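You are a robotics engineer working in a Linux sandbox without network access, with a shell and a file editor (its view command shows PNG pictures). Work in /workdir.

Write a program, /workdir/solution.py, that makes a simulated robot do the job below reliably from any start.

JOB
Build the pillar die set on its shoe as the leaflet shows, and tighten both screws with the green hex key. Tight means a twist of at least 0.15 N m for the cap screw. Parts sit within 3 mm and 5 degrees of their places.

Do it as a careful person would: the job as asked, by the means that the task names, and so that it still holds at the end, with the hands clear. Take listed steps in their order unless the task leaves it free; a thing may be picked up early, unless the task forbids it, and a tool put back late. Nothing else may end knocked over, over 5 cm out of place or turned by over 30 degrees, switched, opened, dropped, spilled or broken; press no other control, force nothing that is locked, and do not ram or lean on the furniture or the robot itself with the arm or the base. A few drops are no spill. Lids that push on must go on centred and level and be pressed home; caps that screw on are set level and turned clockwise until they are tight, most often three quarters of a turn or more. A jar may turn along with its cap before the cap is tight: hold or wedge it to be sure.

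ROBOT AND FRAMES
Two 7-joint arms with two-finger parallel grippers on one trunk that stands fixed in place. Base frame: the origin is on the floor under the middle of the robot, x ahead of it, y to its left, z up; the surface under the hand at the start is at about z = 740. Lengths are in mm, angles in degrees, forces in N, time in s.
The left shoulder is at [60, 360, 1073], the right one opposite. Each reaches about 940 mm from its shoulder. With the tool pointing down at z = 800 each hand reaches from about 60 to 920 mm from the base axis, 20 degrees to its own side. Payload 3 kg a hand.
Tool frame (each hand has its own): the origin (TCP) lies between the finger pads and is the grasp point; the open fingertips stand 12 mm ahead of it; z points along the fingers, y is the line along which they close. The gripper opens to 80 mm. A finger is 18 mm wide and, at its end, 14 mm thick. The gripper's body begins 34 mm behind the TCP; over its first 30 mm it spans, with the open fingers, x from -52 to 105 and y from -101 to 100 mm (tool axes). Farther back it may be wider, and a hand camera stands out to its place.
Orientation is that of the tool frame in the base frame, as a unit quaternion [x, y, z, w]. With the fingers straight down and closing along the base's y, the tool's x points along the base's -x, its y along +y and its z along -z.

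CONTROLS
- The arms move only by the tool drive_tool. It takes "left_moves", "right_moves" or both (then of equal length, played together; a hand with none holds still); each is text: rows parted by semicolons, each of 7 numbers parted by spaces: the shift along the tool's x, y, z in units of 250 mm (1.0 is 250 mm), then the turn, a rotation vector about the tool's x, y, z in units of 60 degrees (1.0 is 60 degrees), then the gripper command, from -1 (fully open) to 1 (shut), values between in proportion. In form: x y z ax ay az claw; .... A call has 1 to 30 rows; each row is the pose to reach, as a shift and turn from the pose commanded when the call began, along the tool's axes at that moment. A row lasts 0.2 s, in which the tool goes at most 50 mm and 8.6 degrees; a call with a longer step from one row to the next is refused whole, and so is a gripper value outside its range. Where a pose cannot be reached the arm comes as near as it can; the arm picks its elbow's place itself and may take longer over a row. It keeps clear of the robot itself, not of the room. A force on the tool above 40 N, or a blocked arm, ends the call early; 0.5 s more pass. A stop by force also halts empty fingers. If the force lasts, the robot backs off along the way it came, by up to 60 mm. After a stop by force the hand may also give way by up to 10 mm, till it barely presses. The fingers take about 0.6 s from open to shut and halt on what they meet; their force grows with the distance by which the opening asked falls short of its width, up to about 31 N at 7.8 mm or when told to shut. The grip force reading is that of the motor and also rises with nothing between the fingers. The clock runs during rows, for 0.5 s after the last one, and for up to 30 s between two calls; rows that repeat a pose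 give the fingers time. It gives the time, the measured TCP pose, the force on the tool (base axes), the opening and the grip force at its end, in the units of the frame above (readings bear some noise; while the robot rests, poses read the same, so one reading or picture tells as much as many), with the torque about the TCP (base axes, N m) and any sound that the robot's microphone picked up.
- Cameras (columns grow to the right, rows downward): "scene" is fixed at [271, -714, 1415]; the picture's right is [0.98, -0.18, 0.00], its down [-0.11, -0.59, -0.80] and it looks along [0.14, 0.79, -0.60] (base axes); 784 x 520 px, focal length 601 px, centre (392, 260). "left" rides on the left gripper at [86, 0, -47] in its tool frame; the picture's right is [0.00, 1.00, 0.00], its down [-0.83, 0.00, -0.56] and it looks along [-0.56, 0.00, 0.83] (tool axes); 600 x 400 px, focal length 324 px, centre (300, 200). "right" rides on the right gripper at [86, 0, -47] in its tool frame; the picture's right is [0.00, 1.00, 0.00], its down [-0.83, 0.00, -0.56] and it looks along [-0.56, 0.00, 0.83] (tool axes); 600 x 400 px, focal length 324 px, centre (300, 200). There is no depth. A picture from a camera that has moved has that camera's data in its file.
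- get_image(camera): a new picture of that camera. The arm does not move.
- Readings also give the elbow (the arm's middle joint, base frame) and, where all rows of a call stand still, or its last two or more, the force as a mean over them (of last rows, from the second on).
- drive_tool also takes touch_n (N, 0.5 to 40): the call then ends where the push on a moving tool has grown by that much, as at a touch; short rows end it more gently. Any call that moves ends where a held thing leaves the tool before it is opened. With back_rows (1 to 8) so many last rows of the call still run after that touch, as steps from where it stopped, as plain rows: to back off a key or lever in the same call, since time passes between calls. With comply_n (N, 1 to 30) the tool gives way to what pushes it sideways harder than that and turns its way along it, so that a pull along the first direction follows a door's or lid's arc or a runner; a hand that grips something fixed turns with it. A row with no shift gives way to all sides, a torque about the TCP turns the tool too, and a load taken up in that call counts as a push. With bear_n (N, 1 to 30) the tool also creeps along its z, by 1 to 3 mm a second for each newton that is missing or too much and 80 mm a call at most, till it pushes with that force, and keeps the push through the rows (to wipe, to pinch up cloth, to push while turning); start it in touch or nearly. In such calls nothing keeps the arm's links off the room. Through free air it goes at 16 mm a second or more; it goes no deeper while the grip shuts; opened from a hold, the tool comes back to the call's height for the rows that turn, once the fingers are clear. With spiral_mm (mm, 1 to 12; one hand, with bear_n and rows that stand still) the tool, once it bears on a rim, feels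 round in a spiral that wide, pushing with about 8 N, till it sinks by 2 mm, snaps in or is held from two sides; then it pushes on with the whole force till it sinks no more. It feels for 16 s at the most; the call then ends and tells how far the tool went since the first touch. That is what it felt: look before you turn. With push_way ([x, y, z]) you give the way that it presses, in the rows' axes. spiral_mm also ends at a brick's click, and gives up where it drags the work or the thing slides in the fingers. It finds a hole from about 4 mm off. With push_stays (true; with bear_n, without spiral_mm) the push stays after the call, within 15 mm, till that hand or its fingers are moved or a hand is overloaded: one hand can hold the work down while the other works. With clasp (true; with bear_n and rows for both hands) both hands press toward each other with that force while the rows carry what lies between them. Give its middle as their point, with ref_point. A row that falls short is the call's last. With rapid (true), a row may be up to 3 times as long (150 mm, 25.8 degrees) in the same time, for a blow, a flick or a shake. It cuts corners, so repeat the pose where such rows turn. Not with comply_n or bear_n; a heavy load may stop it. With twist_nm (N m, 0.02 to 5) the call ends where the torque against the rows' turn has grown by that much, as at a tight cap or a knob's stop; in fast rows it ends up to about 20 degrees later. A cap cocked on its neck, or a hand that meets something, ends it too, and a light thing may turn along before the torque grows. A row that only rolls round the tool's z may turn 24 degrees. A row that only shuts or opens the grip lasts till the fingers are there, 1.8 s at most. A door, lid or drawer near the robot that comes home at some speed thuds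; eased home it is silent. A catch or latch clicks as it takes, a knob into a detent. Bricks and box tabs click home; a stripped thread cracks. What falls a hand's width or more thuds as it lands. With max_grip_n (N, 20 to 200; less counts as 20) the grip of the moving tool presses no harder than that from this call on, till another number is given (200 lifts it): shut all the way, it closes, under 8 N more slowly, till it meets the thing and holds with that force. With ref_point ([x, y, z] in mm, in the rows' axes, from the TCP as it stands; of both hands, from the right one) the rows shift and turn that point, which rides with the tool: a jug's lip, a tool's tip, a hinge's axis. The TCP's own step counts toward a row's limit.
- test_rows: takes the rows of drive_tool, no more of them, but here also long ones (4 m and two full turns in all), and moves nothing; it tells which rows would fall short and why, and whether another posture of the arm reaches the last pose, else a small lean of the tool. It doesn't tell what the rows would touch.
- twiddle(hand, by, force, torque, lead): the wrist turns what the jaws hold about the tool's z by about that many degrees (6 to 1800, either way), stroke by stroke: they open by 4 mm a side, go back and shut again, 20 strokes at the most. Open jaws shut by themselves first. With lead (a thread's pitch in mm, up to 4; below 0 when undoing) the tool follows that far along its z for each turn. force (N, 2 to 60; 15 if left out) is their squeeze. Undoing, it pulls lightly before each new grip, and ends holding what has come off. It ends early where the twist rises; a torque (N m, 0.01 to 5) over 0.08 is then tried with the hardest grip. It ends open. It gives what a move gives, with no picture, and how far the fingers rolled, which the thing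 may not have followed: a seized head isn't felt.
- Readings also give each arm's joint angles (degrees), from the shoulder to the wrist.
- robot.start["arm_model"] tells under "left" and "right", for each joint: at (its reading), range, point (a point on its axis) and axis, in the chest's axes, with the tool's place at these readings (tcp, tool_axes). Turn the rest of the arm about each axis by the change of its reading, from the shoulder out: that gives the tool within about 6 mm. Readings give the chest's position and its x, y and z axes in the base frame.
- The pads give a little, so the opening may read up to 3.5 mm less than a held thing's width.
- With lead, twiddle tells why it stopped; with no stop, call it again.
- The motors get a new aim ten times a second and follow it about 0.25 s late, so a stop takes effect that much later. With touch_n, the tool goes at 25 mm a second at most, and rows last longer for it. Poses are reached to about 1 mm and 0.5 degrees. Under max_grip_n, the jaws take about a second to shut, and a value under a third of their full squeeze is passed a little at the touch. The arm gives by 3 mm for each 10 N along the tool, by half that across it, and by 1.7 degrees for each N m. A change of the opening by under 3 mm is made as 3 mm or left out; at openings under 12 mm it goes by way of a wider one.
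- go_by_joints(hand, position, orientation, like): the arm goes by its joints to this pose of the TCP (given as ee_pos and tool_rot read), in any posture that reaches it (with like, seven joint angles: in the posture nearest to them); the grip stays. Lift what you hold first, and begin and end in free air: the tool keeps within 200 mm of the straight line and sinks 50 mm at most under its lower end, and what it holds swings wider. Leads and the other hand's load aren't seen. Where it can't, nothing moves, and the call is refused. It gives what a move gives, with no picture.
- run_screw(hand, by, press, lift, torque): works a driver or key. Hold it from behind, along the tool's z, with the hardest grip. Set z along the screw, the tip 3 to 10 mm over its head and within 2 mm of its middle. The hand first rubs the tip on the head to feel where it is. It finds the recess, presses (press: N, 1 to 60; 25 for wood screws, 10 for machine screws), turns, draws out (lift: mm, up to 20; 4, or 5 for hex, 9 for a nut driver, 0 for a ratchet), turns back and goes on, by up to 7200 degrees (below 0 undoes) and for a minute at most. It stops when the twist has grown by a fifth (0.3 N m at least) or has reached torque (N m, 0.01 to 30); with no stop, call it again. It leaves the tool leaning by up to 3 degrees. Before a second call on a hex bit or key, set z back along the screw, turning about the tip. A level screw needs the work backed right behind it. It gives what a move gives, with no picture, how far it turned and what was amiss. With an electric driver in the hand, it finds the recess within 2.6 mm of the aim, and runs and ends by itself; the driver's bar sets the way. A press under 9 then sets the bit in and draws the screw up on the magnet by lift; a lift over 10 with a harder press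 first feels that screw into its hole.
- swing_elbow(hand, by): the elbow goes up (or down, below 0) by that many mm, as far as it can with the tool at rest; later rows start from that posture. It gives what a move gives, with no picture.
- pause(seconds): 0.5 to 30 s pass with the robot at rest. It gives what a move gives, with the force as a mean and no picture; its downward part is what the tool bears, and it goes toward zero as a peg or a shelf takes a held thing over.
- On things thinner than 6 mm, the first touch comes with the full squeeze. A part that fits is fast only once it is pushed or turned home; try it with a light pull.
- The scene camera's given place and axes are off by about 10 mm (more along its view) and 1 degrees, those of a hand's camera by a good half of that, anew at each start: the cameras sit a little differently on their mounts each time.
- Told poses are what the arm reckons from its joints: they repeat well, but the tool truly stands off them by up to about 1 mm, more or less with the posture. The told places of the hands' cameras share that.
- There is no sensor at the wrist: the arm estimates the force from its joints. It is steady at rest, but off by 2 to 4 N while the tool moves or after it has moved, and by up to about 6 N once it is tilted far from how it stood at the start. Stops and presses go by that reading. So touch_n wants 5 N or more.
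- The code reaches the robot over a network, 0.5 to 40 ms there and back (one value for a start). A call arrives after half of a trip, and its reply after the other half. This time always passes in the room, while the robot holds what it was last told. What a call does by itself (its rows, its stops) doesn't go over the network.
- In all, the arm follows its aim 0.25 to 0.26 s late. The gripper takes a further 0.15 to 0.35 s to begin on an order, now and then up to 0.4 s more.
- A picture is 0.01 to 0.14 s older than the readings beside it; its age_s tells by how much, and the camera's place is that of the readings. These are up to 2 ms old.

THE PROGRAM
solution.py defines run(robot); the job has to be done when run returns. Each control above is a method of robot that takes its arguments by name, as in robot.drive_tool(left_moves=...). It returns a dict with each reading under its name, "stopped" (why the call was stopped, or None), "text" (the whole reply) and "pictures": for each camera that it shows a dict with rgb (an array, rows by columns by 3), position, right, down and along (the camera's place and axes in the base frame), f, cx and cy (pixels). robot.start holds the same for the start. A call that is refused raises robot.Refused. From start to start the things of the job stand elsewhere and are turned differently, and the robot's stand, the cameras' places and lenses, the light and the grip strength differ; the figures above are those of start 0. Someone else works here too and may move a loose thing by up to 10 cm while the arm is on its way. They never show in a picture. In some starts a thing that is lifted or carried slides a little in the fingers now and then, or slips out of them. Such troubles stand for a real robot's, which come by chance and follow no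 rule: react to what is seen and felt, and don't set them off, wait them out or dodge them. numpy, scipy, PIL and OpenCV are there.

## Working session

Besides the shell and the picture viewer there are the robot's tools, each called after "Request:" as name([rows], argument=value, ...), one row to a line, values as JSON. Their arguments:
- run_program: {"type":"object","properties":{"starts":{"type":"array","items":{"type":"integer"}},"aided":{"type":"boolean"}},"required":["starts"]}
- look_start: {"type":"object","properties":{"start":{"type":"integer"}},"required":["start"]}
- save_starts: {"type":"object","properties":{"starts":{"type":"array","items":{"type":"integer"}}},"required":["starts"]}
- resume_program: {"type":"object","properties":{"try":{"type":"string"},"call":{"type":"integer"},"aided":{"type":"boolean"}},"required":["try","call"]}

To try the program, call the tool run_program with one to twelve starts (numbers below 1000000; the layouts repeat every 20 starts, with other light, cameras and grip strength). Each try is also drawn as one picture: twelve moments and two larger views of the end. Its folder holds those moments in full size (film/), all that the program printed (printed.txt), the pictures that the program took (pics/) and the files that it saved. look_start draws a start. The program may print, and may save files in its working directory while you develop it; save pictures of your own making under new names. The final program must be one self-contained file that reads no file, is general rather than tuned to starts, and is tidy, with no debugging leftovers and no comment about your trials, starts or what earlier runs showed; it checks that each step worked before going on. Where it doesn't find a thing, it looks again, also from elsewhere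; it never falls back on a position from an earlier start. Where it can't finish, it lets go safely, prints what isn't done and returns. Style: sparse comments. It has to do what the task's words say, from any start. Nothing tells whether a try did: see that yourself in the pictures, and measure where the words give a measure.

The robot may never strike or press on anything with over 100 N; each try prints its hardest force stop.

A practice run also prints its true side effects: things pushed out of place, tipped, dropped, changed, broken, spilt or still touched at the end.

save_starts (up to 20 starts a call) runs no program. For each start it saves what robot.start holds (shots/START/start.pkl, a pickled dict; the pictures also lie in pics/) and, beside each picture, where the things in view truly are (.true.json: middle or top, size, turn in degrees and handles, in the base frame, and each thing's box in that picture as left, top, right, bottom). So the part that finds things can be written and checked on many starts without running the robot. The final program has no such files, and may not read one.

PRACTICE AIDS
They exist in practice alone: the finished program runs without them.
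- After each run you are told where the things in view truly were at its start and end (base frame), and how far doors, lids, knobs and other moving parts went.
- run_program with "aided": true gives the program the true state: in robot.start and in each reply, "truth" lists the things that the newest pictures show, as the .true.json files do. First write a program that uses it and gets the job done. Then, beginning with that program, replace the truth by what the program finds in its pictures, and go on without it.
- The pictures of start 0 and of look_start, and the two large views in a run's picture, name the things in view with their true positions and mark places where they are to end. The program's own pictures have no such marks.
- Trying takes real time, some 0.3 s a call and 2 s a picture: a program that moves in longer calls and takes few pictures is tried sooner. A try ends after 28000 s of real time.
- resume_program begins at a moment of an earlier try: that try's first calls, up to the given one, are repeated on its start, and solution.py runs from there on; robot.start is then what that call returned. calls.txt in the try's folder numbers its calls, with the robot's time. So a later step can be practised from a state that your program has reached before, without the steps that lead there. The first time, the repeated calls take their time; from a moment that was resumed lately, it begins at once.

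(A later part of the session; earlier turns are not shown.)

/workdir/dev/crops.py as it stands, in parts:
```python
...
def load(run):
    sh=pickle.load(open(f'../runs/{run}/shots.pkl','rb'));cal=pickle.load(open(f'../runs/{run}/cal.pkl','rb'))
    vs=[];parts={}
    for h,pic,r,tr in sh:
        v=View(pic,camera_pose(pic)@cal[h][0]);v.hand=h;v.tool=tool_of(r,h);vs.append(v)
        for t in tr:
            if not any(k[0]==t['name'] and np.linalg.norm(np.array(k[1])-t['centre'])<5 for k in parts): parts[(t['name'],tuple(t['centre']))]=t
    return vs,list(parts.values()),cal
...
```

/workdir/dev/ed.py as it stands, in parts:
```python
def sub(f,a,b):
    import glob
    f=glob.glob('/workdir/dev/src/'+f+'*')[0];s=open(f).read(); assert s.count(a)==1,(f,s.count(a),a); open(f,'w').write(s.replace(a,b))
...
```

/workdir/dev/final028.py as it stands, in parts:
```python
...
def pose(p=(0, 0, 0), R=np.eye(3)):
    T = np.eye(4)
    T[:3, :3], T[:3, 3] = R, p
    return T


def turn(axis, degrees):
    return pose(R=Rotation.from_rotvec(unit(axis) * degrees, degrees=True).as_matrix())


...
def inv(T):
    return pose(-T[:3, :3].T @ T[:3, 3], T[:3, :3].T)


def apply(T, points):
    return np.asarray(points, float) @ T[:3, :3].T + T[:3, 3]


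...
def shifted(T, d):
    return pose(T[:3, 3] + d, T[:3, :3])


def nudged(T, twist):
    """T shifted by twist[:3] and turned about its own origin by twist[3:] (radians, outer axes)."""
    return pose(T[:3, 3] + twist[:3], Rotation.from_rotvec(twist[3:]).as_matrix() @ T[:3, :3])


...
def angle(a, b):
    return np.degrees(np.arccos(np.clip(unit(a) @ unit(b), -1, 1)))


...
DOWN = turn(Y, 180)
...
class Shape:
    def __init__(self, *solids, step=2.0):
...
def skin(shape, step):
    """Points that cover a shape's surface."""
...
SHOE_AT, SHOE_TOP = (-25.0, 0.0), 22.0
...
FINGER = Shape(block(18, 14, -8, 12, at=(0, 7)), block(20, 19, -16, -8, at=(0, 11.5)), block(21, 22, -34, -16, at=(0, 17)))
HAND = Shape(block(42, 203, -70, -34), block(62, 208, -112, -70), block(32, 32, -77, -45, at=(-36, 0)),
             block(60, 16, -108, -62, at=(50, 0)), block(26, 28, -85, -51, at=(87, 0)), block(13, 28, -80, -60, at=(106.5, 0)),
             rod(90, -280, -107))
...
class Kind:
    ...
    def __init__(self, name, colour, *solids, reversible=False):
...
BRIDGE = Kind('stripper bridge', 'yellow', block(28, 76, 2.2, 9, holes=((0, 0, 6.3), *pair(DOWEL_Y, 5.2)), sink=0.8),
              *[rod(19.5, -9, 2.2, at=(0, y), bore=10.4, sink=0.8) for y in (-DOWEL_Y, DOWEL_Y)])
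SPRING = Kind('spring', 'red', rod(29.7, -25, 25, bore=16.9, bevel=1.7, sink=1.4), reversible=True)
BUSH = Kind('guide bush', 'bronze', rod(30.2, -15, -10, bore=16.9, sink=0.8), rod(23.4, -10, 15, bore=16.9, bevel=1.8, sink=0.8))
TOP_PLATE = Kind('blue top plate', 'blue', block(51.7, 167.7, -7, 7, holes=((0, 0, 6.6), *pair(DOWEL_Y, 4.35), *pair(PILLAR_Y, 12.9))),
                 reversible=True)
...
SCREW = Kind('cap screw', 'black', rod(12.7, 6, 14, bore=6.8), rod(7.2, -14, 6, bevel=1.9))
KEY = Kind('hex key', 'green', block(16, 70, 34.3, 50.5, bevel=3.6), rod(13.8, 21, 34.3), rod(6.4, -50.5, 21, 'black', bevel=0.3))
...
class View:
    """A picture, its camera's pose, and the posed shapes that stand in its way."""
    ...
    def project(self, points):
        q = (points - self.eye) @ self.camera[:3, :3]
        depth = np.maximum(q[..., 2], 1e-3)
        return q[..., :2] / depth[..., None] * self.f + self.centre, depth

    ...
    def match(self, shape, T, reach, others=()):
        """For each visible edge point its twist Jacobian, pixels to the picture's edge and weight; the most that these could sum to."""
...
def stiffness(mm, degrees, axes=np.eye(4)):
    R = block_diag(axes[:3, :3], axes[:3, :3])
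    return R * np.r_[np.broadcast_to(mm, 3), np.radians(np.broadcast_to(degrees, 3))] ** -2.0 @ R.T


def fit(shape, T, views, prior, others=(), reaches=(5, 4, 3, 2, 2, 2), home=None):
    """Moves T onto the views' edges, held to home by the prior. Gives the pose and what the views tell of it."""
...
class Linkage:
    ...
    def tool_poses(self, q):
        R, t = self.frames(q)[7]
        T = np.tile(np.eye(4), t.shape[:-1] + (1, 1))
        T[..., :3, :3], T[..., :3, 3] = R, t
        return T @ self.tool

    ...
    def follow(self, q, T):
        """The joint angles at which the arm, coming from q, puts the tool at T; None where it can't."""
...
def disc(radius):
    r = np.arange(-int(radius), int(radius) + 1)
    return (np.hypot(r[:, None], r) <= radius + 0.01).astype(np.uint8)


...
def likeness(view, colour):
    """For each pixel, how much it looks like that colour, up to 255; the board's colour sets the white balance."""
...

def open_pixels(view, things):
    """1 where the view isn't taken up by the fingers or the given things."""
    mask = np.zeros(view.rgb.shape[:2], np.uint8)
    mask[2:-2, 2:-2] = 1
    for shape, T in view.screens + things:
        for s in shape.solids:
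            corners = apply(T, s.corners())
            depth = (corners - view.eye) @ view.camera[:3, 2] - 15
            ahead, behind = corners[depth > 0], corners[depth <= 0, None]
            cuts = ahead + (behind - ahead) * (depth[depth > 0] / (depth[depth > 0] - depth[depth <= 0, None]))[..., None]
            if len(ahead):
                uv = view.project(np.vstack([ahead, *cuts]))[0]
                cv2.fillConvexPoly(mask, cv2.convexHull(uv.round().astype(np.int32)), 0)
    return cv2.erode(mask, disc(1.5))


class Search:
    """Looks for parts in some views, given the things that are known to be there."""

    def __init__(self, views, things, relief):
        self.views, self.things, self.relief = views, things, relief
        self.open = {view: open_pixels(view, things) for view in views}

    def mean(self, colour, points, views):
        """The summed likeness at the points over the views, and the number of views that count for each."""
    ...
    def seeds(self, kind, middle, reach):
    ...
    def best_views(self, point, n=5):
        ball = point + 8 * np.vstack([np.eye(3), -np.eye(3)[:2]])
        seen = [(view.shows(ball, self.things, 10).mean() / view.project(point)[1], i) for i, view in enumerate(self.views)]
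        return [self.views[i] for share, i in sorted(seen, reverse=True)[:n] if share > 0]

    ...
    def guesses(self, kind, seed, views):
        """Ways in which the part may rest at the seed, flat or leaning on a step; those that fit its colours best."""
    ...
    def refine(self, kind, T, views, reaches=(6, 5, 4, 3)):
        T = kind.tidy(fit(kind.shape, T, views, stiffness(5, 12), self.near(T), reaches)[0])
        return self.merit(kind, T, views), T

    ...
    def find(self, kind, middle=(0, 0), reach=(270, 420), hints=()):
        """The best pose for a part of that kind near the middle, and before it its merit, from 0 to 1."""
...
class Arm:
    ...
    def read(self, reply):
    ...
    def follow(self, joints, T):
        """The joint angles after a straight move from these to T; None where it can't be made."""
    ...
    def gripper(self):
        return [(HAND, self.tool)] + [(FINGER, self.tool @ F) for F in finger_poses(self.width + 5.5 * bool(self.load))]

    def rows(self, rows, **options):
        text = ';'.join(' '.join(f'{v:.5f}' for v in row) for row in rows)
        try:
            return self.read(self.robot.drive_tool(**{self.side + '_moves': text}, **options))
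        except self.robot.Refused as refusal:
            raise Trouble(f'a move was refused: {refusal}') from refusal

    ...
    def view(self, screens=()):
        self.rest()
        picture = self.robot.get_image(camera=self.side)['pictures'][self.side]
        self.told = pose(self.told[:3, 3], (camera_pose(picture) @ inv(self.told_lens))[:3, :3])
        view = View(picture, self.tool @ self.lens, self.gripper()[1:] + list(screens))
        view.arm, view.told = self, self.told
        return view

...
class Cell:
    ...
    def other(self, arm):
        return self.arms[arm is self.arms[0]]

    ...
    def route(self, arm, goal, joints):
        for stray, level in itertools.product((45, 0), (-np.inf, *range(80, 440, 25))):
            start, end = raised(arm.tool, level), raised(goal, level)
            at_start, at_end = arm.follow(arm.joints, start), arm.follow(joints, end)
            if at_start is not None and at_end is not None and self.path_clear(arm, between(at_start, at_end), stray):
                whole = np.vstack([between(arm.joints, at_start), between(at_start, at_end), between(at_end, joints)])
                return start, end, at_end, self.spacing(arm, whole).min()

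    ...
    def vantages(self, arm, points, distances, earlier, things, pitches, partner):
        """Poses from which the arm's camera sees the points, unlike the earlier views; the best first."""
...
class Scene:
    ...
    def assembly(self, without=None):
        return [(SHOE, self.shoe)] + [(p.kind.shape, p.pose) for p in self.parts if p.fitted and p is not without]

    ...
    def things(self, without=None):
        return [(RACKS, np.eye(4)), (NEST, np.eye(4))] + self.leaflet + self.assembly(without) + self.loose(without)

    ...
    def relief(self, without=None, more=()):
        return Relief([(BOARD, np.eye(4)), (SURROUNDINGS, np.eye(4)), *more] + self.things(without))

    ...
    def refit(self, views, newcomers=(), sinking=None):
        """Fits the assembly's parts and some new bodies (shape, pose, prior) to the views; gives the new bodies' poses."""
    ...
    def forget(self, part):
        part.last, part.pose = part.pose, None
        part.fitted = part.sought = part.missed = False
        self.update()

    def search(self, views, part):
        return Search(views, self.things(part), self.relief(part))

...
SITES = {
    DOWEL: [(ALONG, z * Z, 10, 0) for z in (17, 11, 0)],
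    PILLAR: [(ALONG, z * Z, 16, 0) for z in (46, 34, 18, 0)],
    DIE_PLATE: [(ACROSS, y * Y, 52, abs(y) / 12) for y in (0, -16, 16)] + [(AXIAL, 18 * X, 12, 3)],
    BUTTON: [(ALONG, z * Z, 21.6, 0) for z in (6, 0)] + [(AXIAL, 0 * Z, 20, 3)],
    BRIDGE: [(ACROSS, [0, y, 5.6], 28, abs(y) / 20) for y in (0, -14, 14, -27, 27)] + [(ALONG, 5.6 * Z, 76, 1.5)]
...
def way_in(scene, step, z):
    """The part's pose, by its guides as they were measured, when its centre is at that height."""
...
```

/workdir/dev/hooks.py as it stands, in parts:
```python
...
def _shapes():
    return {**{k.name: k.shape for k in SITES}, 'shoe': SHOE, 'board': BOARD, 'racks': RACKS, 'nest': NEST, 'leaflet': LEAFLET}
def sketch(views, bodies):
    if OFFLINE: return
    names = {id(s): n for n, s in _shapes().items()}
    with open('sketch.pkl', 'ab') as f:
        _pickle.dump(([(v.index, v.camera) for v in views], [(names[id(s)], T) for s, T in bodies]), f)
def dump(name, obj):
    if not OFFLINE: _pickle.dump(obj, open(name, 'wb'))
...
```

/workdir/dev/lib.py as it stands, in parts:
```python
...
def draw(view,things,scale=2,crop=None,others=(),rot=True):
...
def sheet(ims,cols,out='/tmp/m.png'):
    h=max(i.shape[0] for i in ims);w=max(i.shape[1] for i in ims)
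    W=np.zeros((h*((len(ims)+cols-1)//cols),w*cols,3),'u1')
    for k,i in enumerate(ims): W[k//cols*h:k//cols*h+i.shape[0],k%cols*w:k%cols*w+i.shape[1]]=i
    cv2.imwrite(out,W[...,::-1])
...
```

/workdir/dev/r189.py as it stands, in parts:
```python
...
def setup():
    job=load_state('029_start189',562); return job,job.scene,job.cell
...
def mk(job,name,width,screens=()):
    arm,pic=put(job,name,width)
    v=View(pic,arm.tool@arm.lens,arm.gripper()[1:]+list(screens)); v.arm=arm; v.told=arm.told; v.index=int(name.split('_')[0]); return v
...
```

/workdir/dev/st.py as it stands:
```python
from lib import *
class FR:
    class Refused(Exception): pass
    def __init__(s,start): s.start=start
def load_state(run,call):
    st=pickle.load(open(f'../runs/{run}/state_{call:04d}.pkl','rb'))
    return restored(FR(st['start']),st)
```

```bash
cd /workdir/dev; export OMP_NUM_THREADS=1; cat > regauge.py <<'E'
from lib import *
import re
SH=_shapes() if '_shapes' in dir() else None
import lib
SH=lib._shapes(); KINDS={k.name:k for k in SITES}
def records(path):
    with open(path,'rb') as f:
        while True:
            try: yield pickle.load(f)
            except EOFError: return
def view_of(r):
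    pic=dict(r['picture']);pic['rgb']=cv2.imdecode(pic['rgb'],1); tool=inv(r['bench'])@r['told']
    scr=list(zip((FINGER,FINGER,HAND,FINGER,FINGER),r['screens']))
    v=View(pic,tool@r['lens'],scr); v.tool=tool; v.index=r['index']; return v
def cases(run,kinds):
    L=open(run+'/log.txt').read().splitlines(); S=records(run+'/sketch.pkl'); V={r['index']:r for r in records(run+'/views.pkl')}
    group=[];setd=False
    for l in L:
        if ' PLAN ' in l or 'HOLD KEY' in l: group=[]; setd='SET DOWN' in l or 'past key' in l
        if '   refit' in l: sk=next(S,None)
        if '   gauged' in l and sk and not setd:
            tw=np.array(re.findall(r'\[([^\]]*)\]',l)[1].split(),float)/[1,1,1,57.3,57.3,57.3]
            r=V[sk[0][0][0]]; tool=inv(r['bench'])@r['told']; h=inv(tool)@sk[1][0][1]
            group.append((sk,nudged(h,-tw),h))
        m=re.search(r'lowered .* to ([\d.]+) aim ([\d.]+)',l)
        if m and group and float(m[1])<float(m[2])+3:
            sk,h0,h1=group[0]
            if sk[1][0][0] in kinds: yield KINDS[sk[1][0][0]],[view_of(V[i]) for i,_ in sk[0]],[(SH[n],T) for n,T in sk[1][1:] if n!='board'],h0,h1,group[-1][2]
            group=[]
if __name__=='__main__':
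    out=[]
    for run in sorted(glob.glob('../runs/02[4-69]_*'))[int(sys.argv[1])::2]:
        for kind,views,around,h0,h1,hl in cases(run,('cap screw','punch','dowel','die button')):
            tool=views[0].tool; prior=stiffness([2, 0.8, 2], [1, 3, 1], tool); rows=[]
            for x,z,roll in [(0,0,0)]+list(itertools.product((-5, 0, 5), (-5, 0, 5, 10), (-24, -10, 0, 10, 24))):
                T=fit(kind.shape,tool@shifted(turn(Y,roll),[x,0,z])@h0,views,prior,around,(8,6,4,3,2))[0]
                ms=[v.match(kind.shape,T,2,around) for v in views]
                rows.append((T,[(w@np.exp(-m**2),n) for _,m,w,n in ms]))
                if len(rows)==1 and min(a/(n+10) for a,n in rows[0][1])>0.55: break
            out.append((run[8:],kind.name,tool,h0,h1,hl,rows))
        pickle.dump(out,open(f'/tmp/rg{sys.argv[1]}.pkl','wb'))
E
(timeout 500 python3 regauge.py 0 > /tmp/rg0.txt 2>&1 &) ; (timeout 500 python3 regauge.py 1 > /tmp/rg1.txt 2>&1 &); cd ../runs; python3 - <<'E'
import glob,re,numpy as np,collections
c=collections.defaultdict(list)
for f in sorted(glob.glob('02[4-69]_*/log.txt')):
    L=open(f).read().splitlines(); plan='';new=False
    for i,l in enumerate(L):
        if ' PLAN ' in l: plan=l.split('PLAN ')[1][:9]; new='SET DOWN' not in l and 'past' not in l
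        if '   gauged' in l and new:
            new=False
            m=re.findall(r'\[([^\]]*)\]',l); s=[float(x) for x in m[0].split(',')]
            c[plan].append((s[1] if len(s)>1 else -1,m[2].split(',')[-1],m[3].split(',')[-1]))
for k,v in c.items(): print(k,len(v),[tuple(x) for x in sorted(v)[:7]])
E
```

```text
dowel on  62 [(-1, '-0.0', '108'), (-1, '-0.0', '99'), (0.25, ' -0.8', ' 294'), (0.3, ' 0.84', ' 292'), (0.34, ' -0.83', ' 292'), (0.35, ' 0.92', ' 300'), (0.37, ' 0.92', ' 300')]
die plate 31 [(-1, '-0.0', '102'), (0.46, ' 0.89', ' 305'), (0.57, ' -0.73', ' 243'), (0.6, ' -0.48', ' 244'), (0.6, ' 0.72', ' 245'), (0.61, ' 0.73', ' 244'), (0.63, ' -0.72', ' 245')]
die butto 31 [(-1, '-0.0', '105'), (0.38, ' -0.94', ' 305'), (0.43, ' 0.65', ' 304'), (0.43, ' 0.68', ' 303'), (0.47, ' -0.59', ' 244'), (0.48, ' 0.38', ' 244'), (0.5, ' -0.85', ' 304')]
stripper  30 [(-1, '-0.0', '107'), (0.57, ' -0.47', ' 246'), (0.57, ' -0.72', ' 306'), (0.59, ' 0.47', ' 200'), (0.6, ' -0.88', ' 246'), (0.6, ' 0.7', ' 247'), (0.62, ' -0.81', ' 244')]
guide pil 60 [(-1, '-0.0', '114'), (-1, '-0.0', '119'), (0.39, ' -0.95', ' 288'), (0.48, ' -0.91', ' 288'), (0.5, ' -0.94', ' 286'), (0.51, ' -0.83', ' 275'), (0.52, ' -0.82', ' 274')]
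spring on 58 [(0.54, ' -0.61', ' 237'), (0.56, ' 0.72', ' 239'), (0.57, ' -0.88', ' 299'), (0.58, ' -0.92', ' 297'), (0.58, ' 0.81', ' 299'), (0.6, ' 0.66', ' 238'), (0.61, ' -0.6', ' 194')]
guide bus 58 [(-1, '-0.0', '95'), (-1, '-0.01', '103'), (0.39, ' 0.66', ' 243'), (0.43, ' -0.47', ' 242'), (0.43, ' -0.85', ' 301'), (0.43, ' 0.6', ' 243'), (0.43, ' 0.95', ' 304')]
blue top  29 [(-1, '-0.01', '94'), (-1, '0.01', '101'), (0.63, ' 0.73', ' 305'), (0.63, ' 0.88', ' 306'), (0.67, ' 0.88', ' 305'), (0.67, ' 0.89', ' 305'), (0.69, ' 0.89', ' 304')]
punch [ - 5 [(-1, '0.01', '111'), (0.49, ' 0.93', ' 239'), (0.6, ' -0.63', ' 240'), (0.66, ' -0.62', ' 240'), (0.76, ' 0.68', ' 234')]
shank pla 29 [(0.44, ' 0.46', ' 240'), (0.44, ' 0.72', ' 241'), (0.48, ' -0.93', ' 301'), (0.48, ' 0.48', ' 241'), (0.51, ' 0.73', ' 240'), (0.55, ' 0.47', ' 240'), (0.55, ' 0.89', ' 301')]
cap screw 58 [(-1, '-0.0', '103'), (-1, '-0.0', '97'), (-1, '-0.01', '116'), (-1, '0.0', '87'), (-1, '0.01', '100'), (-1, '0.01', '106'), (0.0, ' -0.78', ' 305')]
key  0.5  9 [(0.6, ' 0.93', ' 290'), (0.63, ' -0.92', ' 290'), (0.66, ' -0.92', ' 290'), (0.66, ' 0.93', ' 291'), (0.67, ' 0.85', ' 280'), (0.68, ' 0.93', ' 289'), (0.69, ' -0.93', ' 289')]
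punch [   8 [(0.53, ' 0.85', ' 294'), (0.54, ' 0.88', ' 299'), (0.62, ' -0.73', ' 300'), (0.62, ' -0.88', ' 301'), (0.64, ' 0.79', ' 294'), (0.65, ' -0.71', ' 239'), (0.67, ' -0.85', ' 295')]
key  0.6  8 [(0.58, ' -0.92', ' 289'), (0.64, ' 0.93', ' 290'), (0.68, ' 0.93', ' 293'), (0.7, ' 0.84', ' 280'), (0.72, ' 0.94', ' 289'), (0.74, ' -0.82', ' 231'), (0.75, ' 0.82', ' 229')]
punch [-1 8 [(-1, '0.01', '109'), (0.57, ' -0.77', ' 295'), (0.61, ' -0.91', ' 299'), (0.62, ' -0.67', ' 194'), (0.63, ' -0.77', ' 239'), (0.65, ' -0.77', ' 238'), (0.67, ' 0.93', ' 299')]
punch [13 2 [(0.66, ' -0.77', ' 240'), (0.68, ' -0.72', ' 240')]
key  0.4  8 [(0.59, ' 0.94', ' 290'), (0.67, ' 0.92', ' 289'), (0.69, ' 0.93', ' 288'), (0.7, ' 0.93', ' 291'), (0.7, ' 0.93', ' 292'), (0.71, ' 0.93', ' 290'), (0.73, ' 0.93', ' 289')]
key  0.3  7 [(0.6, ' -0.93', ' 291'), (0.65, ' -0.93', ' 290'), (0.67, ' 0.92', ' 290'), (0.67, ' 0.93', ' 290'), (0.67, ' 0.95', ' 235'), (0.68, ' 0.93', ' 290'), (0.7, ' -0.93', ' 290')]
punch [-3 1 [(0.66, ' -0.91', ' 299')]
punch [ 1 4 [(0.49, ' -0.73', ' 239'), (0.59, ' -0.71', ' 238'), (0.61, ' -0.65', ' 295'), (0.65, ' 0.85', ' 294')]
hex key [ 2 [(0.64, ' -0.72', ' 183'), (0.68, ' -0.72', ' 184')]
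punch [ 4 2 [(0.55, ' -0.94', ' 301'), (0.71, ' 0.6', ' 240')]
key  0.2  1 [(0.67, ' -0.92', ' 289')]
```

```bash
cd /workdir/dev; export OMP_NUM_THREADS=1; cat ed.py; python3 - <<'E'
from ed import *
sub('34','''def open_pixels(view, things):
    """1 where the view isn't taken up by the fingers or the given things."""
    mask = np.zeros(view.rgb.shape[:2], np.uint8)
    mask[2:-2, 2:-2] = 1
    for shape, T in view.screens + things:
''','''def open_pixels(view, things, grounds):
    """1 where the view isn't taken up by the fingers or the given things, save those that serve as grounds."""
    mask = np.ones(view.rgb.shape[:2], np.uint8)
    for shape, T in sorted(things, key=lambda thing: apply(thing[1], thing[0].corners)[:, 2].max()) + view.screens:
''')
sub('34','''astype(np.int32)), 0)
    return cv2.erode(mask, disc(1.5))''','''astype(np.int32)), int(shape in grounds))
    return cv2.erode(np.pad(mask[2:-2, 2:-2], 2), disc(1.5))''')
sub('34','''    def __init__(self, views, things, relief):
        self.views, self.things, self.relief = views, things, relief
        self.open = {view: open_pixels(view, things) for view in views}''','''    def __init__(self, views, things, relief, grounds=()):
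        self.views, self.things, self.relief = views, things, relief
        self.open = {view: open_pixels(view, things, grounds) for view in views}''')
E
cat > r189c.py <<'E'
from r189 import *
job,sc,cell=setup(); step=job.steps[-1]; part=[p for p in sc.parts if p.kind is SCREW and not p.fitted][0]; sc.forget(part)
vs=[mk(job,n,27) for n in ('748_left','751_left','754_left','757_left','760_left')]
sc.refit(vs)
for sel in (vs,vs[:3],vs[2:]):
    t=time.time()
    s=Search(sel,sc.things(part),sc.relief(part),[TOP_PLATE.shape,BUSH.shape,SPRING.shape,BRIDGE.shape])
    for seed in s.seeds(SCREW,SHOE_AT,(50,90))[:8]:
        views=s.best_views(seed); G=s.guesses(SCREW,seed,views) if views else []
        rough=sorted((s.refine(SCREW,T,views[:4]) for T in G),key=first,reverse=True)
        print('seed',seed,[v.index for v in views],len(G),[(round(m,2),T[:3,3].round(),round(angle(T[:3,2],Z))) for m,T in rough[:3]])
    m,T=s.find(SCREW,SHOE_AT,(50,90)); print(m,T if T is None else (T[:3,3],T[:3,2]),time.time()-t)
    if sel is vs: T0=T; s0=s
T0=pose([-14,-44,105]) if T0 is None else T0
sheet([draw(v,[(SCREW.shape,T0)],4,(v.project(np.array([-14,-44,105.]))[0],45),sc.assembly()) for v in vs]+[cv2.resize(np.dstack([likeness(v,'black')*s0.open[v],80*(1-s0.open[v]),0*s0.open[v]])[::-1,::-1],(360,240)) for v in vs],5)
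E
ls ../runs/028_start189/pics | grep -E '^7[4-9].*png' | tr '\n' ' '; python3 r189c.py; cat /tmp/rg?.txt; ls -la /tmp/rg?.pkl
```

```text
def sub(f,a,b):
    import glob
    f=glob.glob('/workdir/dev/src/'+f+'*')[0];s=open(f).read(); assert s.count(a)==1,(f,s.count(a),a); open(f,'w').write(s.replace(a,b))
def cut(f,a,b,new):
    """replace from the start of a up to (not including) b"""
    import glob
    f=glob.glob('/workdir/dev/src/'+f+'*')[0];s=open(f).read(); assert s.count(a)==1,(f,s.count(a),a)
    i=s.index(a);j=len(s) if b is None else s.index(b,i+1);open(f,'w').write(s[:i]+new+s[j:])
743_left.png 745_right.png 748_left.png 751_left.png 754_left.png 757_left.png 760_left.png 763_left.png 766_left.png 770_left.png 774_right.png 777_right.png 780_right.png 783_right.png 786_right.png 790_left.png 793_left.png 796_left.png 799_left.png seed [-12.   -51.    98.86] [748, 757, 751, 760, 754] 14 [(0.43, array([-13., -44., 105.]), 36), (0.33, array([-24., -41., 105.]), 79), (0.33, array([-18., -38., 108.]), 68)]
seed [-57.   -36.    28.36] [751, 760, 754] 14 [(0.04, array([-66., -47.,  35.]), 129), (0.0, array([-62., -44.,  33.]), 120), (0.0, array([-70., -38.,  40.]), 2)]
0.7046315200585113 (array([-13.92, -44.49, 105.24]), array([-0.31,  0.47,  0.82])) 2.206853151321411
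seed [-12.   -48.    98.86] [748, 751, 754] 14 [(0.4, array([-17., -40., 104.]), 2), (0.33, array([-26., -41., 109.]), 74), (0.33, array([-24., -39., 110.]), 104)]
seed [-54.   -36.    28.36] [751, 754] 14 [(0.03, array([-64., -43.,  31.]), 81), (0.01, array([-67., -45.,  24.]), 84), (0.01, array([-64., -37.,  39.]), 90)]
0.7349700556427118 (array([-13.84, -44.62, 105.32]), array([-0.32,  0.48,  0.82])) 1.9732921123504639
seed [ -9.   -54.    98.88] [757, 754, 760] 14 [(0.57, array([-14., -45., 105.]), 37), (0.4, array([-12., -42., 105.]), 34), (0.37, array([ -9., -40., 101.]), 90)]
seed [-30.   -42.    98.74] [760, 757, 754] 14 [(0.39, array([-25., -42., 108.]), 56), (0.38, array([-26., -41., 109.]), 60), (0.35, array([-26., -38., 111.]), 73)]
seed [-21.    51.    98.83] [754, 757] 0 []
0.6241228086658808 (array([-13.91, -44.78, 105.52]), array([-0.3 ,  0.52,  0.8 ])) 1.4449644088745117
-rw-r--r-- 1 agent agent 851965 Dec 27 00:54 /tmp/rg0.pkl
-rw-r--r-- 1 agent agent 823544 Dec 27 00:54 /tmp/rg1.pkl
```

View /tmp/m.png

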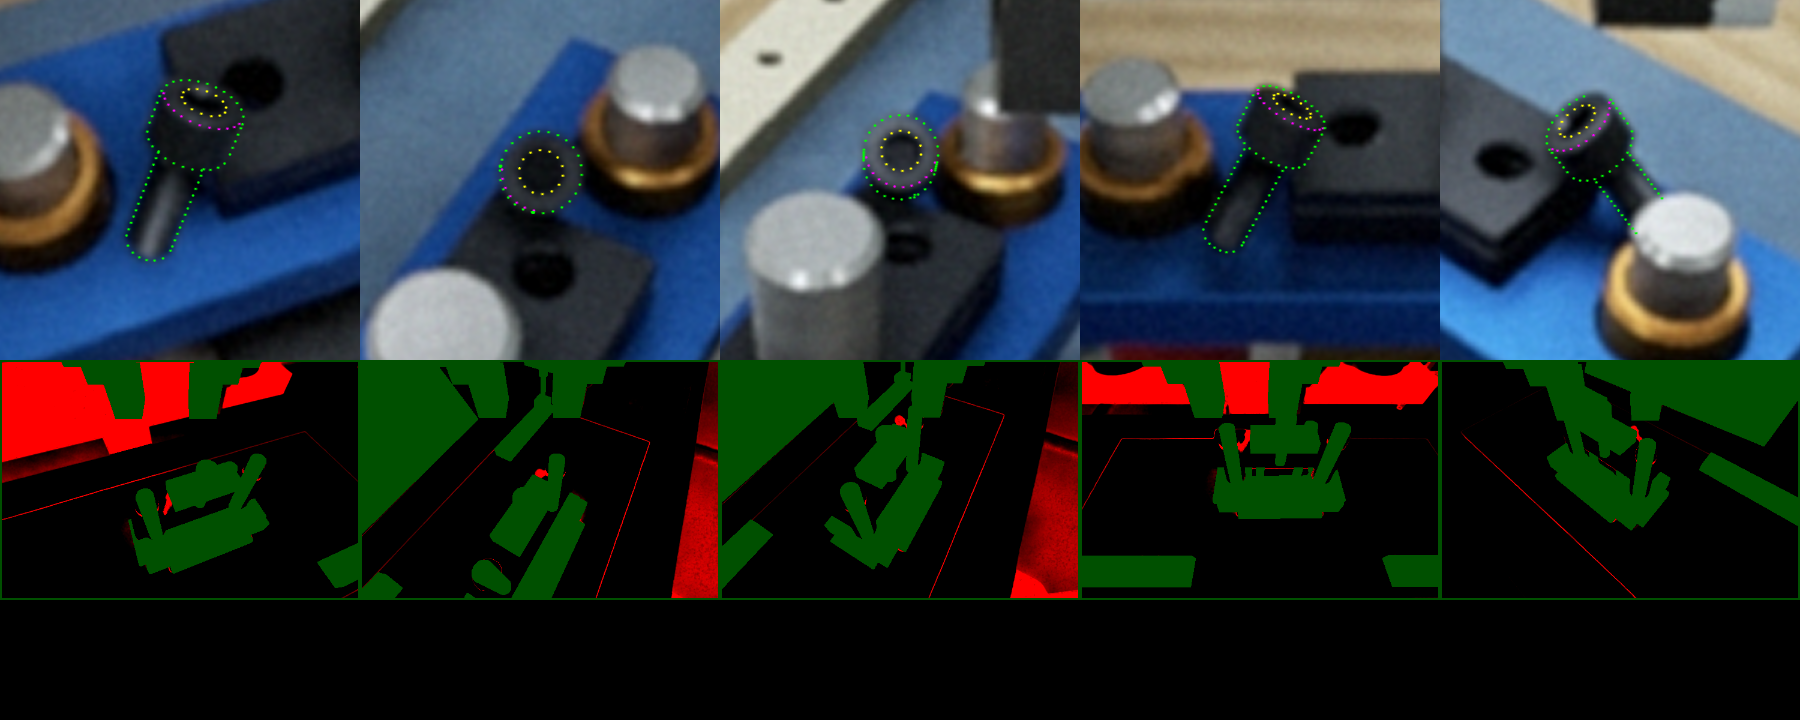

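```bash
cd /workdir/dev; export OMP_NUM_THREADS=1; while pgrep -f regauge.py >/dev/null; do sleep 3; done; cat /tmp/rg?.txt; cat > rg2.py <<'E'
from lib import *
D=sum((pickle.load(open(f'/tmp/rg{k}.pkl','rb')) for k in (0,1)),[]); KINDS={k.name:k for k in SITES}
print(len(D))
def old(tool,h0,rows):
    s=[sum(a for a,n in r)/(sum(n for a,n in r)+10) for T,r in rows]
    if s[0]>=0.55: return 0
    s[0]+=0.07; return int(np.argmax(s))
def new(k,bonus,trig,reg=10):
    def f(tool,h0,rows):
        s=[np.mean([a/(n+reg) for a,n in r])-k*np.linalg.norm((T@inv(h0)-tool)[:2,3]) for T,r in rows]
        if min(a/(n+10) for a,n in rows[0][1])>trig: return 0
        s[0]+=bonus; return int(np.argmax(s))
    return f
def err(d,i):
    run,name,tool,h0,h1,hl,rows=d; tip=KINDS[name].bottom*Z
    if (tool@hl)[2,2]<0: tip=-tip
    return np.linalg.norm((apply(rows[i][0],tip)-apply(tool@hl,tip))[:2]),(apply(rows[i][0],tip)-apply(tool@hl,tip))[2]
for label,f in [('old',old)]+[((k,b,t,reg),new(k,b,t,reg)) for k in (0,0.015,0.03) for b in (0.04,0.07) for t in (0.55,) for reg in (10,25)]:
    E=np.array([err(d,f(d[2],d[3],d[6])) for d in D])
    print(label,'mean',E[:,0].mean().round(2),'>1.5',(E[:,0]>1.5).sum(),[(d[0][:3]+d[0][9:],d[1][:5],len(d[6][0][1]),e.round(1).tolist()) for d,e in zip(D,E) if e[0]>2.5 or abs(e[1])>4])
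E
python3 rg2.py
```

```text
180
old mean 0.53 >1.5 5 [('024130', 'dowel', 2, [2.5, 2.5]), ('024130', 'cap s', 1, [6.5, 0.8]), ('025158', 'cap s', 2, [5.8, 1.5])]
(0, 0.04, 0.55, 10) mean 0.51 >1.5 4 [('024130', 'dowel', 2, [3.2, 2.6]), ('024130', 'cap s', 1, [6.5, 0.8])]
(0, 0.04, 0.55, 25) mean 0.5 >1.5 4 [('024130', 'dowel', 2, [2.5, 2.5]), ('024130', 'cap s', 1, [6.5, 0.8])]
(0, 0.07, 0.55, 10) mean 0.5 >1.5 4 [('024130', 'dowel', 2, [2.5, 2.5]), ('024130', 'cap s', 1, [6.5, 0.8])]
(0, 0.07, 0.55, 25) mean 0.5 >1.5 4 [('024130', 'dowel', 2, [2.5, 2.5]), ('024130', 'cap s', 1, [6.5, 0.8])]
(0.015, 0.04, 0.55, 10) mean 0.49 >1.5 4 [('024130', 'dowel', 2, [2.5, 2.5]), ('024130', 'cap s', 1, [4.8, -0.4])]
(0.015, 0.04, 0.55, 25) mean 0.49 >1.5 4 [('024130', 'dowel', 2, [2.5, 2.5]), ('024130', 'cap s', 1, [4.8, -0.4])]
(0.015, 0.07, 0.55, 10) mean 0.49 >1.5 4 [('024130', 'dowel', 2, [2.5, 2.5]), ('024130', 'cap s', 1, [4.8, -0.4])]
(0.015, 0.07, 0.55, 25) mean 0.49 >1.5 4 [('024130', 'dowel', 2, [2.5, 2.5]), ('024130', 'cap s', 1, [4.8, -0.4])]
(0.03, 0.04, 0.55, 10) mean 0.5 >1.5 4 [('024130', 'dowel', 2, [2.5, 2.5]), ('024130', 'cap s', 1, [4.8, -0.4])]
(0.03, 0.04, 0.55, 25) mean 0.5 >1.5 4 [('024130', 'dowel', 2, [2.5, 2.5]), ('024130', 'cap s', 1, [4.8, -0.4])]
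(0.03, 0.07, 0.55, 10) mean 0.5 >1.5 4 [('024130', 'dowel', 2, [2.5, 2.5]), ('024130', 'cap s', 1, [4.8, -0.4])]
(0.03, 0.07, 0.55, 25) mean 0.49 >1.5 4 [('024130', 'dowel', 2, [2.5, 2.5]), ('024130', 'cap s', 1, [4.8, -0.4])]
```

```bash
cd /workdir/dev; export OMP_NUM_THREADS=1; cat > side.py <<'E'
from st import *
import re
def lone(run):
    L=open(f'../runs/{run}/log.txt').read().splitlines(); q={};new=False
    for i,l in enumerate(L):
        m=re.match(r'\s*\S+ c\d+ (left|right) t .* w (\S+) q \[([^\]]*)\]',l)
        if m: q[m[1]]=(np.array(m[3].split(),float),float(m[2]))
        if 'CHECKPOINT' in l: cp=int(l.split('CHECKPOINT')[1].split()[0])
        if ' PLAN ' in l: new='SET DOWN' not in l and 'past' not in l and 'PLAN key' not in l; plan=l
        if 'picture' in l: side=l.split()[-1]
        if '   gauged' in l and new:
            new=False
            if ',' not in re.findall(r'\[([^\]]*)\]',l)[0]: yield cp,plan,dict(q),side,L[i-8:i]
def build(run,cp,q,side):
    job=load_state(run,cp); cell,sc=job.cell,job.scene; step=[s for s in job.steps if s.part is None][0]
    for a in cell.arms: a.joints,a.width=q[a.side]; a.told=a.linkage.tool_poses(a.joints)
    arm=[a for a in cell.arms if a.side==side][0]
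    arm.bound_for=[arm.follow(arm.joints,shifted(arm.tool,-(step.entry+20-step.seat-step.drop/2)*Z)),arm.joints]
    mouth = apply(way_in(sc, step, step.entry), step.kind.skin[step.kind.skin[:, 2] < step.kind.bottom + 12])
    return job,arm,np.vstack([mouth, mouth + 20 * Z])[::3]
if __name__=='__main__':
  for run in sorted(os.path.basename(r) for r in glob.glob('../runs/02[4-69]_*')):
    for cp,plan,q,side,last in lone(run):
        print(run,plan[13:150])
        job,arm,points=build(run,cp,q,side); cell=job.cell; w=cell.other(arm)
        for ds,ps in (((205,250,310),(-36,-24,-12,0)),((380,460),(-48,-36,-24,-12,0)),((205,250,310),(-48,12,24))):
            o=cell.vantages(w,points,ds,[],job.scene.assembly()+arm.gripper(),ps,arm)
            r=[cell.route(w,T,j) for _,T,j in o[:14]]
            print('    ',ds,len(o),[(round(c,1),None if x is None else int(x[3])) for (c,_,_),x in zip(o,r)][:12])
E
timeout 550 python3 side.py 2>&1 | cut -c1-230
```

```text
024_start124 LAN blue top plate [92.32  0.03  6.94] 0.0 fit  4.5 r g2.7 w52 pick 4.2   0/  90 o80 place 0.4   0/  90 [-25   0  85] t0
     (205, 250, 310) 24 [(6.2, -82), (7.5, -12), (7.5, -55), (9.0, -90), (9.4, 8), (9.4, -10), (9.4, -18), (9.6, -10), (9.8, 3), (9.8, -97), (9.9, -57), (10.3, 8)]
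     (380, 460) 74 [(3.0, -64), (4.0, -57), (4.0, -16), (4.6, -40), (5.0, -7), (5.8, -10), (5.9, -76), (6.1, -94), (6.6, -13), (6.6, -64), (6.7, -70), (7.2, -11)]
     (205, 250, 310) 16 [(4.4, -64), (6.5, -7), (6.5, -57), (6.5, -85), (8.3, 6), (8.4, 8), (8.6, -6), (9.9, 8), (10.0, 8), (10.2, 7), (10.5, -5), (10.9, -88)]
024_start128 LAN punch [-153.73 -263.66   -4.39] 85.0 fit 12.2 l g3.6 w12 pick 6.8  31/ 171 o26 place 5.3 -54/ 180 [-26   0 100] t0
     (205, 250, 310) 6 [(9.0, -86), (10.9, 21), (11.0, -65), (11.3, 0), (13.2, -90), (13.8, -74)]
     (380, 460) 50 [(6.4, 0), (7.8, 33), (7.9, 24), (7.9, 23), (7.9, 63), (8.0, 1), (8.2, 32), (8.5, 58), (8.7, 38), (8.8, 41), (9.0, 58), (9.5, 52)]
     (205, 250, 310) 7 [(13.3, -88), (16.2, -74), (24.1, -97), (25.3, -112), (27.3, -97), (38.7, -124), (38.9, -107)]
024_start130 LAN cap screw on the left [-153.97 -227.75   -6.5 ] 82.0 fit 11.0 r g4.4 w13 pick 7.8  46/ 113 o21 place 3.2 -36/-119 [-24  26 111] t0
     (205, 250, 310) 7 [(8.3, -69), (9.3, 22), (9.8, -62), (9.9, -56), (10.2, -15), (10.5, 6), (10.6, 20)]
     (380, 460) 56 [(6.0, 22), (6.3, -29), (6.4, -36), (6.8, 80), (7.0, 126), (7.1, 79), (8.1, -5), (8.1, 44), (8.4, 29), (8.5, -34), (8.9, 9), (9.0, 67)]
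     (205, 250, 310) 13 [(9.9, 64), (10.3, -81), (11.1, 66), (11.3, 11), (11.5, -71), (13.4, 28), (13.4, 41), (15.5, -63), (19.2, -88), (21.6, 24), (32.1, -80), (32.2, -94)]
025_start148 LAN dowel on the left [102.3  143.28  22.84] 0.0 fit  1.4 r g0.8 w10 pick 1.1   0/-135 o24 place 0.3   0/ 135 [-25  27  30] t0
     (205, 250, 310) 30 [(4.8, None), (5.0, None), (5.3, None), (6.0, None), (6.2, None), (6.3, None), (7.1, None), (7.2, None), (7.9, None), (8.1, None), (8.4, None), (8.8, None)]
     (380, 460) 80 [(1.2, None), (1.3, None), (1.5, None), (1.8, None), (2.1, None), (2.4, None), (2.6, None), (3.5, None), (3.7, None), (3.9, None), (4.1, None), (4.1, None)]
     (205, 250, 310) 16 [(7.8, None), (8.6, None), (9.1, None), (10.5, None), (11.0, None), (12.5, None), (16.7, None), (16.8, None), (21.9, None), (30.9, None), (32.8, None), (34.8, None)]
025_start148 LAN dowel on the right [102.   177.09  22.88] 0.0 fit  2.0 r g0.8 w10 pick 1.4  18/-135 o24 place 0.6  18/  60 [-25 -27  30] t0
     (205, 250, 310) 17 [(6.8, None), (7.1, None), (7.4, None), (7.6, None), (7.6, None), (9.1, None), (9.8, None), (10.0, None), (10.2, None), (10.2, None), (12.0, None), (16.3, None)]
     (380, 460) 68 [(2.6, None), (3.0, None), (3.3, None), (4.0, None), (4.1, None), (4.3, None), (4.5, None), (4.7, None), (5.6, None), (5.7, None), (5.8, None), (6.0, None)]
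     (205, 250, 310) 14 [(5.9, None), (6.7, None), (7.0, None), (8.3, None), (9.0, None), (9.2, None), (15.2, None), (34.9, None), (38.2, None), (38.4, None), (39.3, None), (39.7, None)]
025_start148 LAN die plate [-126.27  224.3     6.01] 0.0 fit  1.3 r g0.7 w52 pick 1.1   0/ 110 o66 place 0.2   0/  90 [-25   0  28] t0
     (205, 250, 310) 35 [(5.6, None), (7.5, None), (7.6, None), (8.0, None), (8.3, None), (8.4, None), (8.6, None), (8.9, None), (9.3, None), (9.4, None), (9.5, None), (9.6, None)]
     (380, 460) 83 [(3.9, None), (5.2, None), (5.5, None), (5.5, None), (6.0, None), (6.2, None), (6.5, None), (7.0, None), (7.5, None), (7.8, None), (8.1, None), (8.2, None)]
     (205, 250, 310) 15 [(4.9, None), (6.8, None), (8.2, None), (8.3, None), (8.3, None), (8.7, None), (10.3, None), (10.3, None), (11.8, None), (12.0, None), (12.8, None), (13.4, None)]
025_start148 LAN die button [-97.21  30.22   9.99] 0.0 fit  3.1 r g2.0 w22 pick 2.3  -0/ 158 o36 place 0.8   0/ 105 [-25  -1  35] t0
     (205, 250, 310) 30 [(10.2, None), (11.0, None), (11.5, None), (11.8, None), (12.4, None), (12.7, None), (12.7, None), (12.8, None), (12.9, None), (13.2, None), (13.5, None), (14.0, None)]
     (380, 460) 81 [(6.3, None), (6.6, None), (7.4, None), (8.8, None), (9.0, None), (9.1, None), (9.1, None), (9.9, None), (9.9, None), (10.0, None), (10.2, None), (10.5, None)]
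     (205, 250, 310) 17 [(6.8, None), (10.2, None), (12.5, None), (13.6, None), (13.6, None), (13.8, None), (14.1, None), (16.9, None), (19.6, None), (20.1, None), (29.2, None), (35.6, None)]
025_start148 LAN stripper bridge [-141.32 -101.48    4.83] 13.0 fit  1.5 r g0.7 w28 pick 1.3   7/ 171 o42 place 0.2  -6/  90 [-25   1  43] t0
     (205, 250, 310) 37 [(5.6, None), (7.3, None), (8.1, None), (8.2, None), (8.6, None), (9.0, None), (9.5, None), (9.6, None), (9.7, None), (9.9, None), (9.9, None), (10.1, None)]
     (380, 460) 84 [(3.7, None), (4.0, None), (4.8, None), (5.7, None), (5.8, None), (6.3, None), (6.6, None), (6.9, None), (8.0, None), (8.2, None), (8.3, None), (8.3, None)]
     (205, 250, 310) 15 [(4.5, None), (6.5, None), (7.2, None), (8.1, None), (8.8, None), (9.8, None), (9.9, None), (11.2, None), (11.6, None), (12.0, None), (12.0, None), (13.7, None)]
025_start148 LAN guide pillar on the left [102.18 216.97  56.07] 0.0 fit  1.6 r g1.0 w16 pick 1.3   0/ 105 o30 place 0.3   0/  60 [-25  64  59] t0
     (205, 250, 310) 27 [(4.5, None), (5.2, None), (5.5, None), (5.7, None), (7.0, None), (7.4, None), (7.5, None), (7.7, None), (8.0, None), (8.1, None), (8.2, None), (8.3, None)]
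     (380, 460) 78 [(2.3, None), (2.4, None), (2.8, None), (3.4, None), (3.9, None), (3.9, None), (4.1, None), (4.3, None), (4.4, None), (4.5, None), (4.5, None), (4.9, None)]
     (205, 250, 310) 17 [(3.6, None), (5.9, None), (6.7, None), (7.7, None), (9.6, None), (12.5, None), (13.0, None), (20.6, None), (21.6, None), (27.8, None), (33.9, None), (42.2, None)]
025_start148 LAN guide pillar on the right [102.18 262.12  56.1 ] 0.0 fit  1.9 r g1.1 w16 pick 1.7  -6/  60 o30 place 0.2  -6/  30 [-25 -64  59] t0
     (205, 250, 310) 28 [(6.7, None), (7.0, None), (7.3, None), (7.4, None), (8.1, None), (8.7, None), (8.8, None), (8.8, None), (8.9, None), (8.9, None), (9.0, None), (9.0, None)]
     (380, 460) 70 [(3.5, None), (3.8, None), (4.0, None), (4.2, None), (4.4, None), (4.5, None), (5.6, None), (5.8, None), (5.9, None), (6.0, None), (6.1, None), (6.2, None)]
     (205, 250, 310) 16 [(8.4, None), (9.9, None), (11.7, None), (12.1, None), (12.5, None), (13.2, None), (14.2, None), (14.5, None), (14.7, None), (16.9, None), (17.7, None), (21.1, None)]
025_start154 LAN guide bush on the right [-86.92 249.97  13.64] 98.0 fit  5.8 l g0.9 w24 pick 3.8  56/  60 o38 place 2.0 -42/ 150 [-25 -64  87] t0
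     (205, 250, 310) 22 [(5.3, -89), (5.4, -37), (5.8, -34), (6.0, -82), (6.0, -25), (6.8, -76), (7.0, -73), (7.7, 38), (8.3, -4), (8.4, -24), (8.9, -53), (8.9, -50)]
     (380, 460) 64 [(3.5, 134), (4.0, 133), (4.4, 98), (4.9, 91), (5.0, 15), (5.1, 39), (5.2, 47), (5.5, -37), (5.5, -38), (5.6, 213), (6.0, 202), (6.1, -34)]
     (205, 250, 310) 15 [(6.6, 66), (7.3, 67), (7.8, -83), (8.4, -63), (8.4, 30), (9.0, -29), (9.2, 60), (11.1, -56), (14.3, -58), (14.5, -76), (16.2, -92), (29.8, -80)]
025_start154 LAN cap screw on the right [ -16.97 -201.41    5.47] 82.0 fit  8.6 l g3.2 w13 pick 5.2  40/-150 o27 place 3.4 -42/ 120 [-24 -27 111] t0
     (205, 250, 310) 14 [(6.6, -80), (7.1, -102), (8.2, -87), (8.4, -62), (9.1, -98), (9.6, -99), (9.7, -92), (9.8, -55), (10.0, -74), (11.7, 20), (14.7, 1), (24.5, -30)]
     (380, 460) 58 [(5.2, -10), (5.7, -82), (6.0, -91), (6.2, -75), (7.3, -31), (7.8, 21), (7.9, 123), (8.5, 80), (8.5, -55), (8.9, -53), (9.0, -41), (9.0, -74)]
     (205, 250, 310) 15 [(10.8, -82), (10.9, 64), (11.3, 33), (12.5, 26), (13.7, -57), (14.2, -89), (16.0, -69), (20.7, -93), (21.7, -94), (23.7, -109), (27.2, 28), (31.0, -59)]
026_start162 LAN blue top plate [92.12  0.09  6.99] 0.0 fit  4.9 r g0.9 w52 pick 4.6   0/  90 o66 place 0.2   0/  90 [-25   0  85] t0
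     (205, 250, 310) 22 [(4.9, -48), (6.6, -15), (7.0, -49), (7.0, 6), (7.3, -3), (7.9, -26), (8.6, 11), (8.6, -10), (8.6, -46), (8.8, -11), (9.0, 4), (9.8, 6)]
     (380, 460) 65 [(2.7, -8), (3.7, -54), (4.0, -39), (4.2, -6), (4.5, -31), (4.8, 11), (5.1, -16), (5.3, -9), (5.4, 3), (5.4, -3), (5.4, 11), (5.4, -57)]
     (205, 250, 310) 18 [(3.6, -53), (4.1, -11), (5.5, 11), (5.6, -51), (5.7, -7), (7.0, 11), (7.5, 7), (7.7, -6), (8.2, 11), (8.7, 11), (9.1, 10), (9.8, -77)]
026_start162 LAN punch [ -14.06 -213.49   22.5 ] 0.0 fit  2.6 r g2.0 w18 pick 2.0   0/  92 o32 place 0.6   0/  -0 [-25  -1  82] t0
     (205, 250, 310) 21 [(6.3, -63), (6.8, 3), (6.9, 11), (7.0, 13), (7.0, -9), (7.1, -35), (7.1, -60), (7.4, -30), (7.4, 13), (7.5, 12), (8.2, -33), (8.4, -48)]
     (380, 460) 69 [(3.3, 13), (3.4, 13), (3.5, -24), (3.5, 6), (3.6, -23), (3.6, 13), (3.9, -20), (3.9, 13), (4.3, 13), (4.3, 13), (4.7, -31), (4.8, -8)]
     (205, 250, 310) 16 [(5.0, -42), (6.0, 1), (6.2, -59), (6.9, 13), (7.0, -30), (7.4, -36), (7.9, 12), (8.5, 13), (9.6, -103), (10.3, -13), (12.7, -76), (24.8, -86)]
026_start168 LAN cap screw on the left [-157.99 -234.96   -6.53] 82.0 fit  9.6 r g3.2 w13 pick 6.2  40/ 116 o21 place 3.4 -42/-136 [-24  28 111] t0
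     (205, 250, 310) 18 [(7.7, -72), (8.4, -52), (8.9, -88), (9.1, -76), (9.7, 43), (10.1, -40), (10.1, -102), (11.0, -68), (11.3, -67), (11.4, -12), (11.6, -78), (12.3, -50)]
     (380, 460) 61 [(6.1, 100), (6.3, 137), (6.6, 0), (7.5, 110), (7.6, -51), (7.6, 66), (7.8, -53), (8.0, 31), (8.1, -44), (8.6, 173), (8.6, 215), (8.9, 28)]
     (205, 250, 310) 14 [(9.7, -79), (9.9, 70), (11.5, 51), (12.4, -37), (13.3, -82), (13.3, 61), (14.2, 24), (14.6, -84), (15.1, -70), (15.9, -95), (29.0, -100), (29.8, -90)]
026_start170 LAN guide bush on the left [-52.86 204.04  15.01] 0.0 fit  1.1 l g0.8 w24 pick 0.9   0/ -26 o38 place 0.2   0/  60 [-25  64  87] t0
     (205, 250, 310) 15 [(6.2, 8), (7.2, 8), (8.1, -6), (8.2, 8), (8.5, 4), (9.0, 8), (10.4, 8), (10.6, 5), (10.6, -18), (10.8, 8), (11.1, -7), (11.8, -13)]
     (380, 460) 64 [(3.0, 8), (3.7, 8), (3.9, 8), (4.8, 8), (4.9, 8), (5.7, -5), (5.7, 8), (6.3, -23), (6.4, 8), (6.5, 8), (6.5, -62), (6.5, 8)]
     (205, 250, 310) 15 [(4.4, 7), (5.2, -13), (5.4, 8), (6.4, 8), (7.5, 8), (7.8, -8), (9.9, 8), (10.8, -33), (12.6, -5), (12.6, 0), (15.0, -47), (16.4, -58)]
026_start174 LAN cap screw on the right [ -16.18 -166.72    5.47] 82.0 fit  8.4 l g3.2 w13 pick 5.2  40/-152 o27 place 3.2 -42/ 135 [-25 -28 111] t0
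     (205, 250, 310) 15 [(3.7, -62), (4.7, -70), (4.9, -104), (5.6, -39), (5.6, -90), (5.6, 28), (5.9, 2), (6.8, -32), (7.0, -86), (7.2, -82), (7.3, -60), (9.6, 7)]
     (380, 460) 58 [(2.3, 0), (2.3, 87), (2.6, -10), (3.6, -64), (3.6, -66), (3.8, 61), (4.5, 62), (4.8, 161), (4.9, 42), (4.9, 136), (5.3, 30), (6.0, 21)]
     (205, 250, 310) 13 [(7.7, -61), (7.9, 70), (7.9, 41), (10.5, -43), (11.0, -72), (11.3, 45), (12.7, -52), (16.1, -83), (17.0, -96), (19.1, -87), (29.0, -43), (29.1, -33)]
026_start177 LAN cap screw on the left [  43.87 -182.75    5.48] 82.0 fit 13.1 r g4.3 w13 pick 9.0  34/  89 o27 place 4.1 -48/-121 [-24  27 111] t0
     (205, 250, 310) 8 [(5.4, -82), (5.6, -74), (6.3, -99), (6.4, -33), (7.9, -92), (12.4, -84), (16.6, -38), (23.0, -78)]
     (380, 460) 53 [(2.0, -45), (2.0, -41), (2.8, -86), (3.4, -53), (3.8, 7), (4.2, -44), (4.7, -4), (4.8, -101), (4.9, -16), (4.9, 45), (5.2, 46), (5.5, 92)]
     (205, 250, 310) 9 [(6.9, 12), (8.0, -69), (8.9, 36), (14.7, -79), (19.3, -102), (27.5, -67), (29.4, -24), (29.4, -4), (29.4, -44)]
029_start189 LAN cap screw on the left [ -57.75 -279.07    5.48] 82.0 fit 11.9 r g4.4 w13 pick 8.0  42/  -0 o21 place 3.9 -42/-120 [-26  27 111] t0
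     (205, 250, 310) 5 [(8.1, -76), (9.9, -72), (11.1, -37), (11.3, -67), (11.4, -96)]
     (380, 460) 40 [(6.1, -18), (6.6, -52), (6.7, -36), (7.1, 100), (7.2, 55), (8.6, 54), (8.8, 25), (9.2, -24), (9.5, 43), (9.7, -22), (9.8, 26), (9.8, 168)]
     (205, 250, 310) 8 [(10.8, 44), (13.1, -76), (14.7, -101), (18.1, 44), (20.7, -82), (21.4, -101), (21.9, -97), (22.5, -108)]
```

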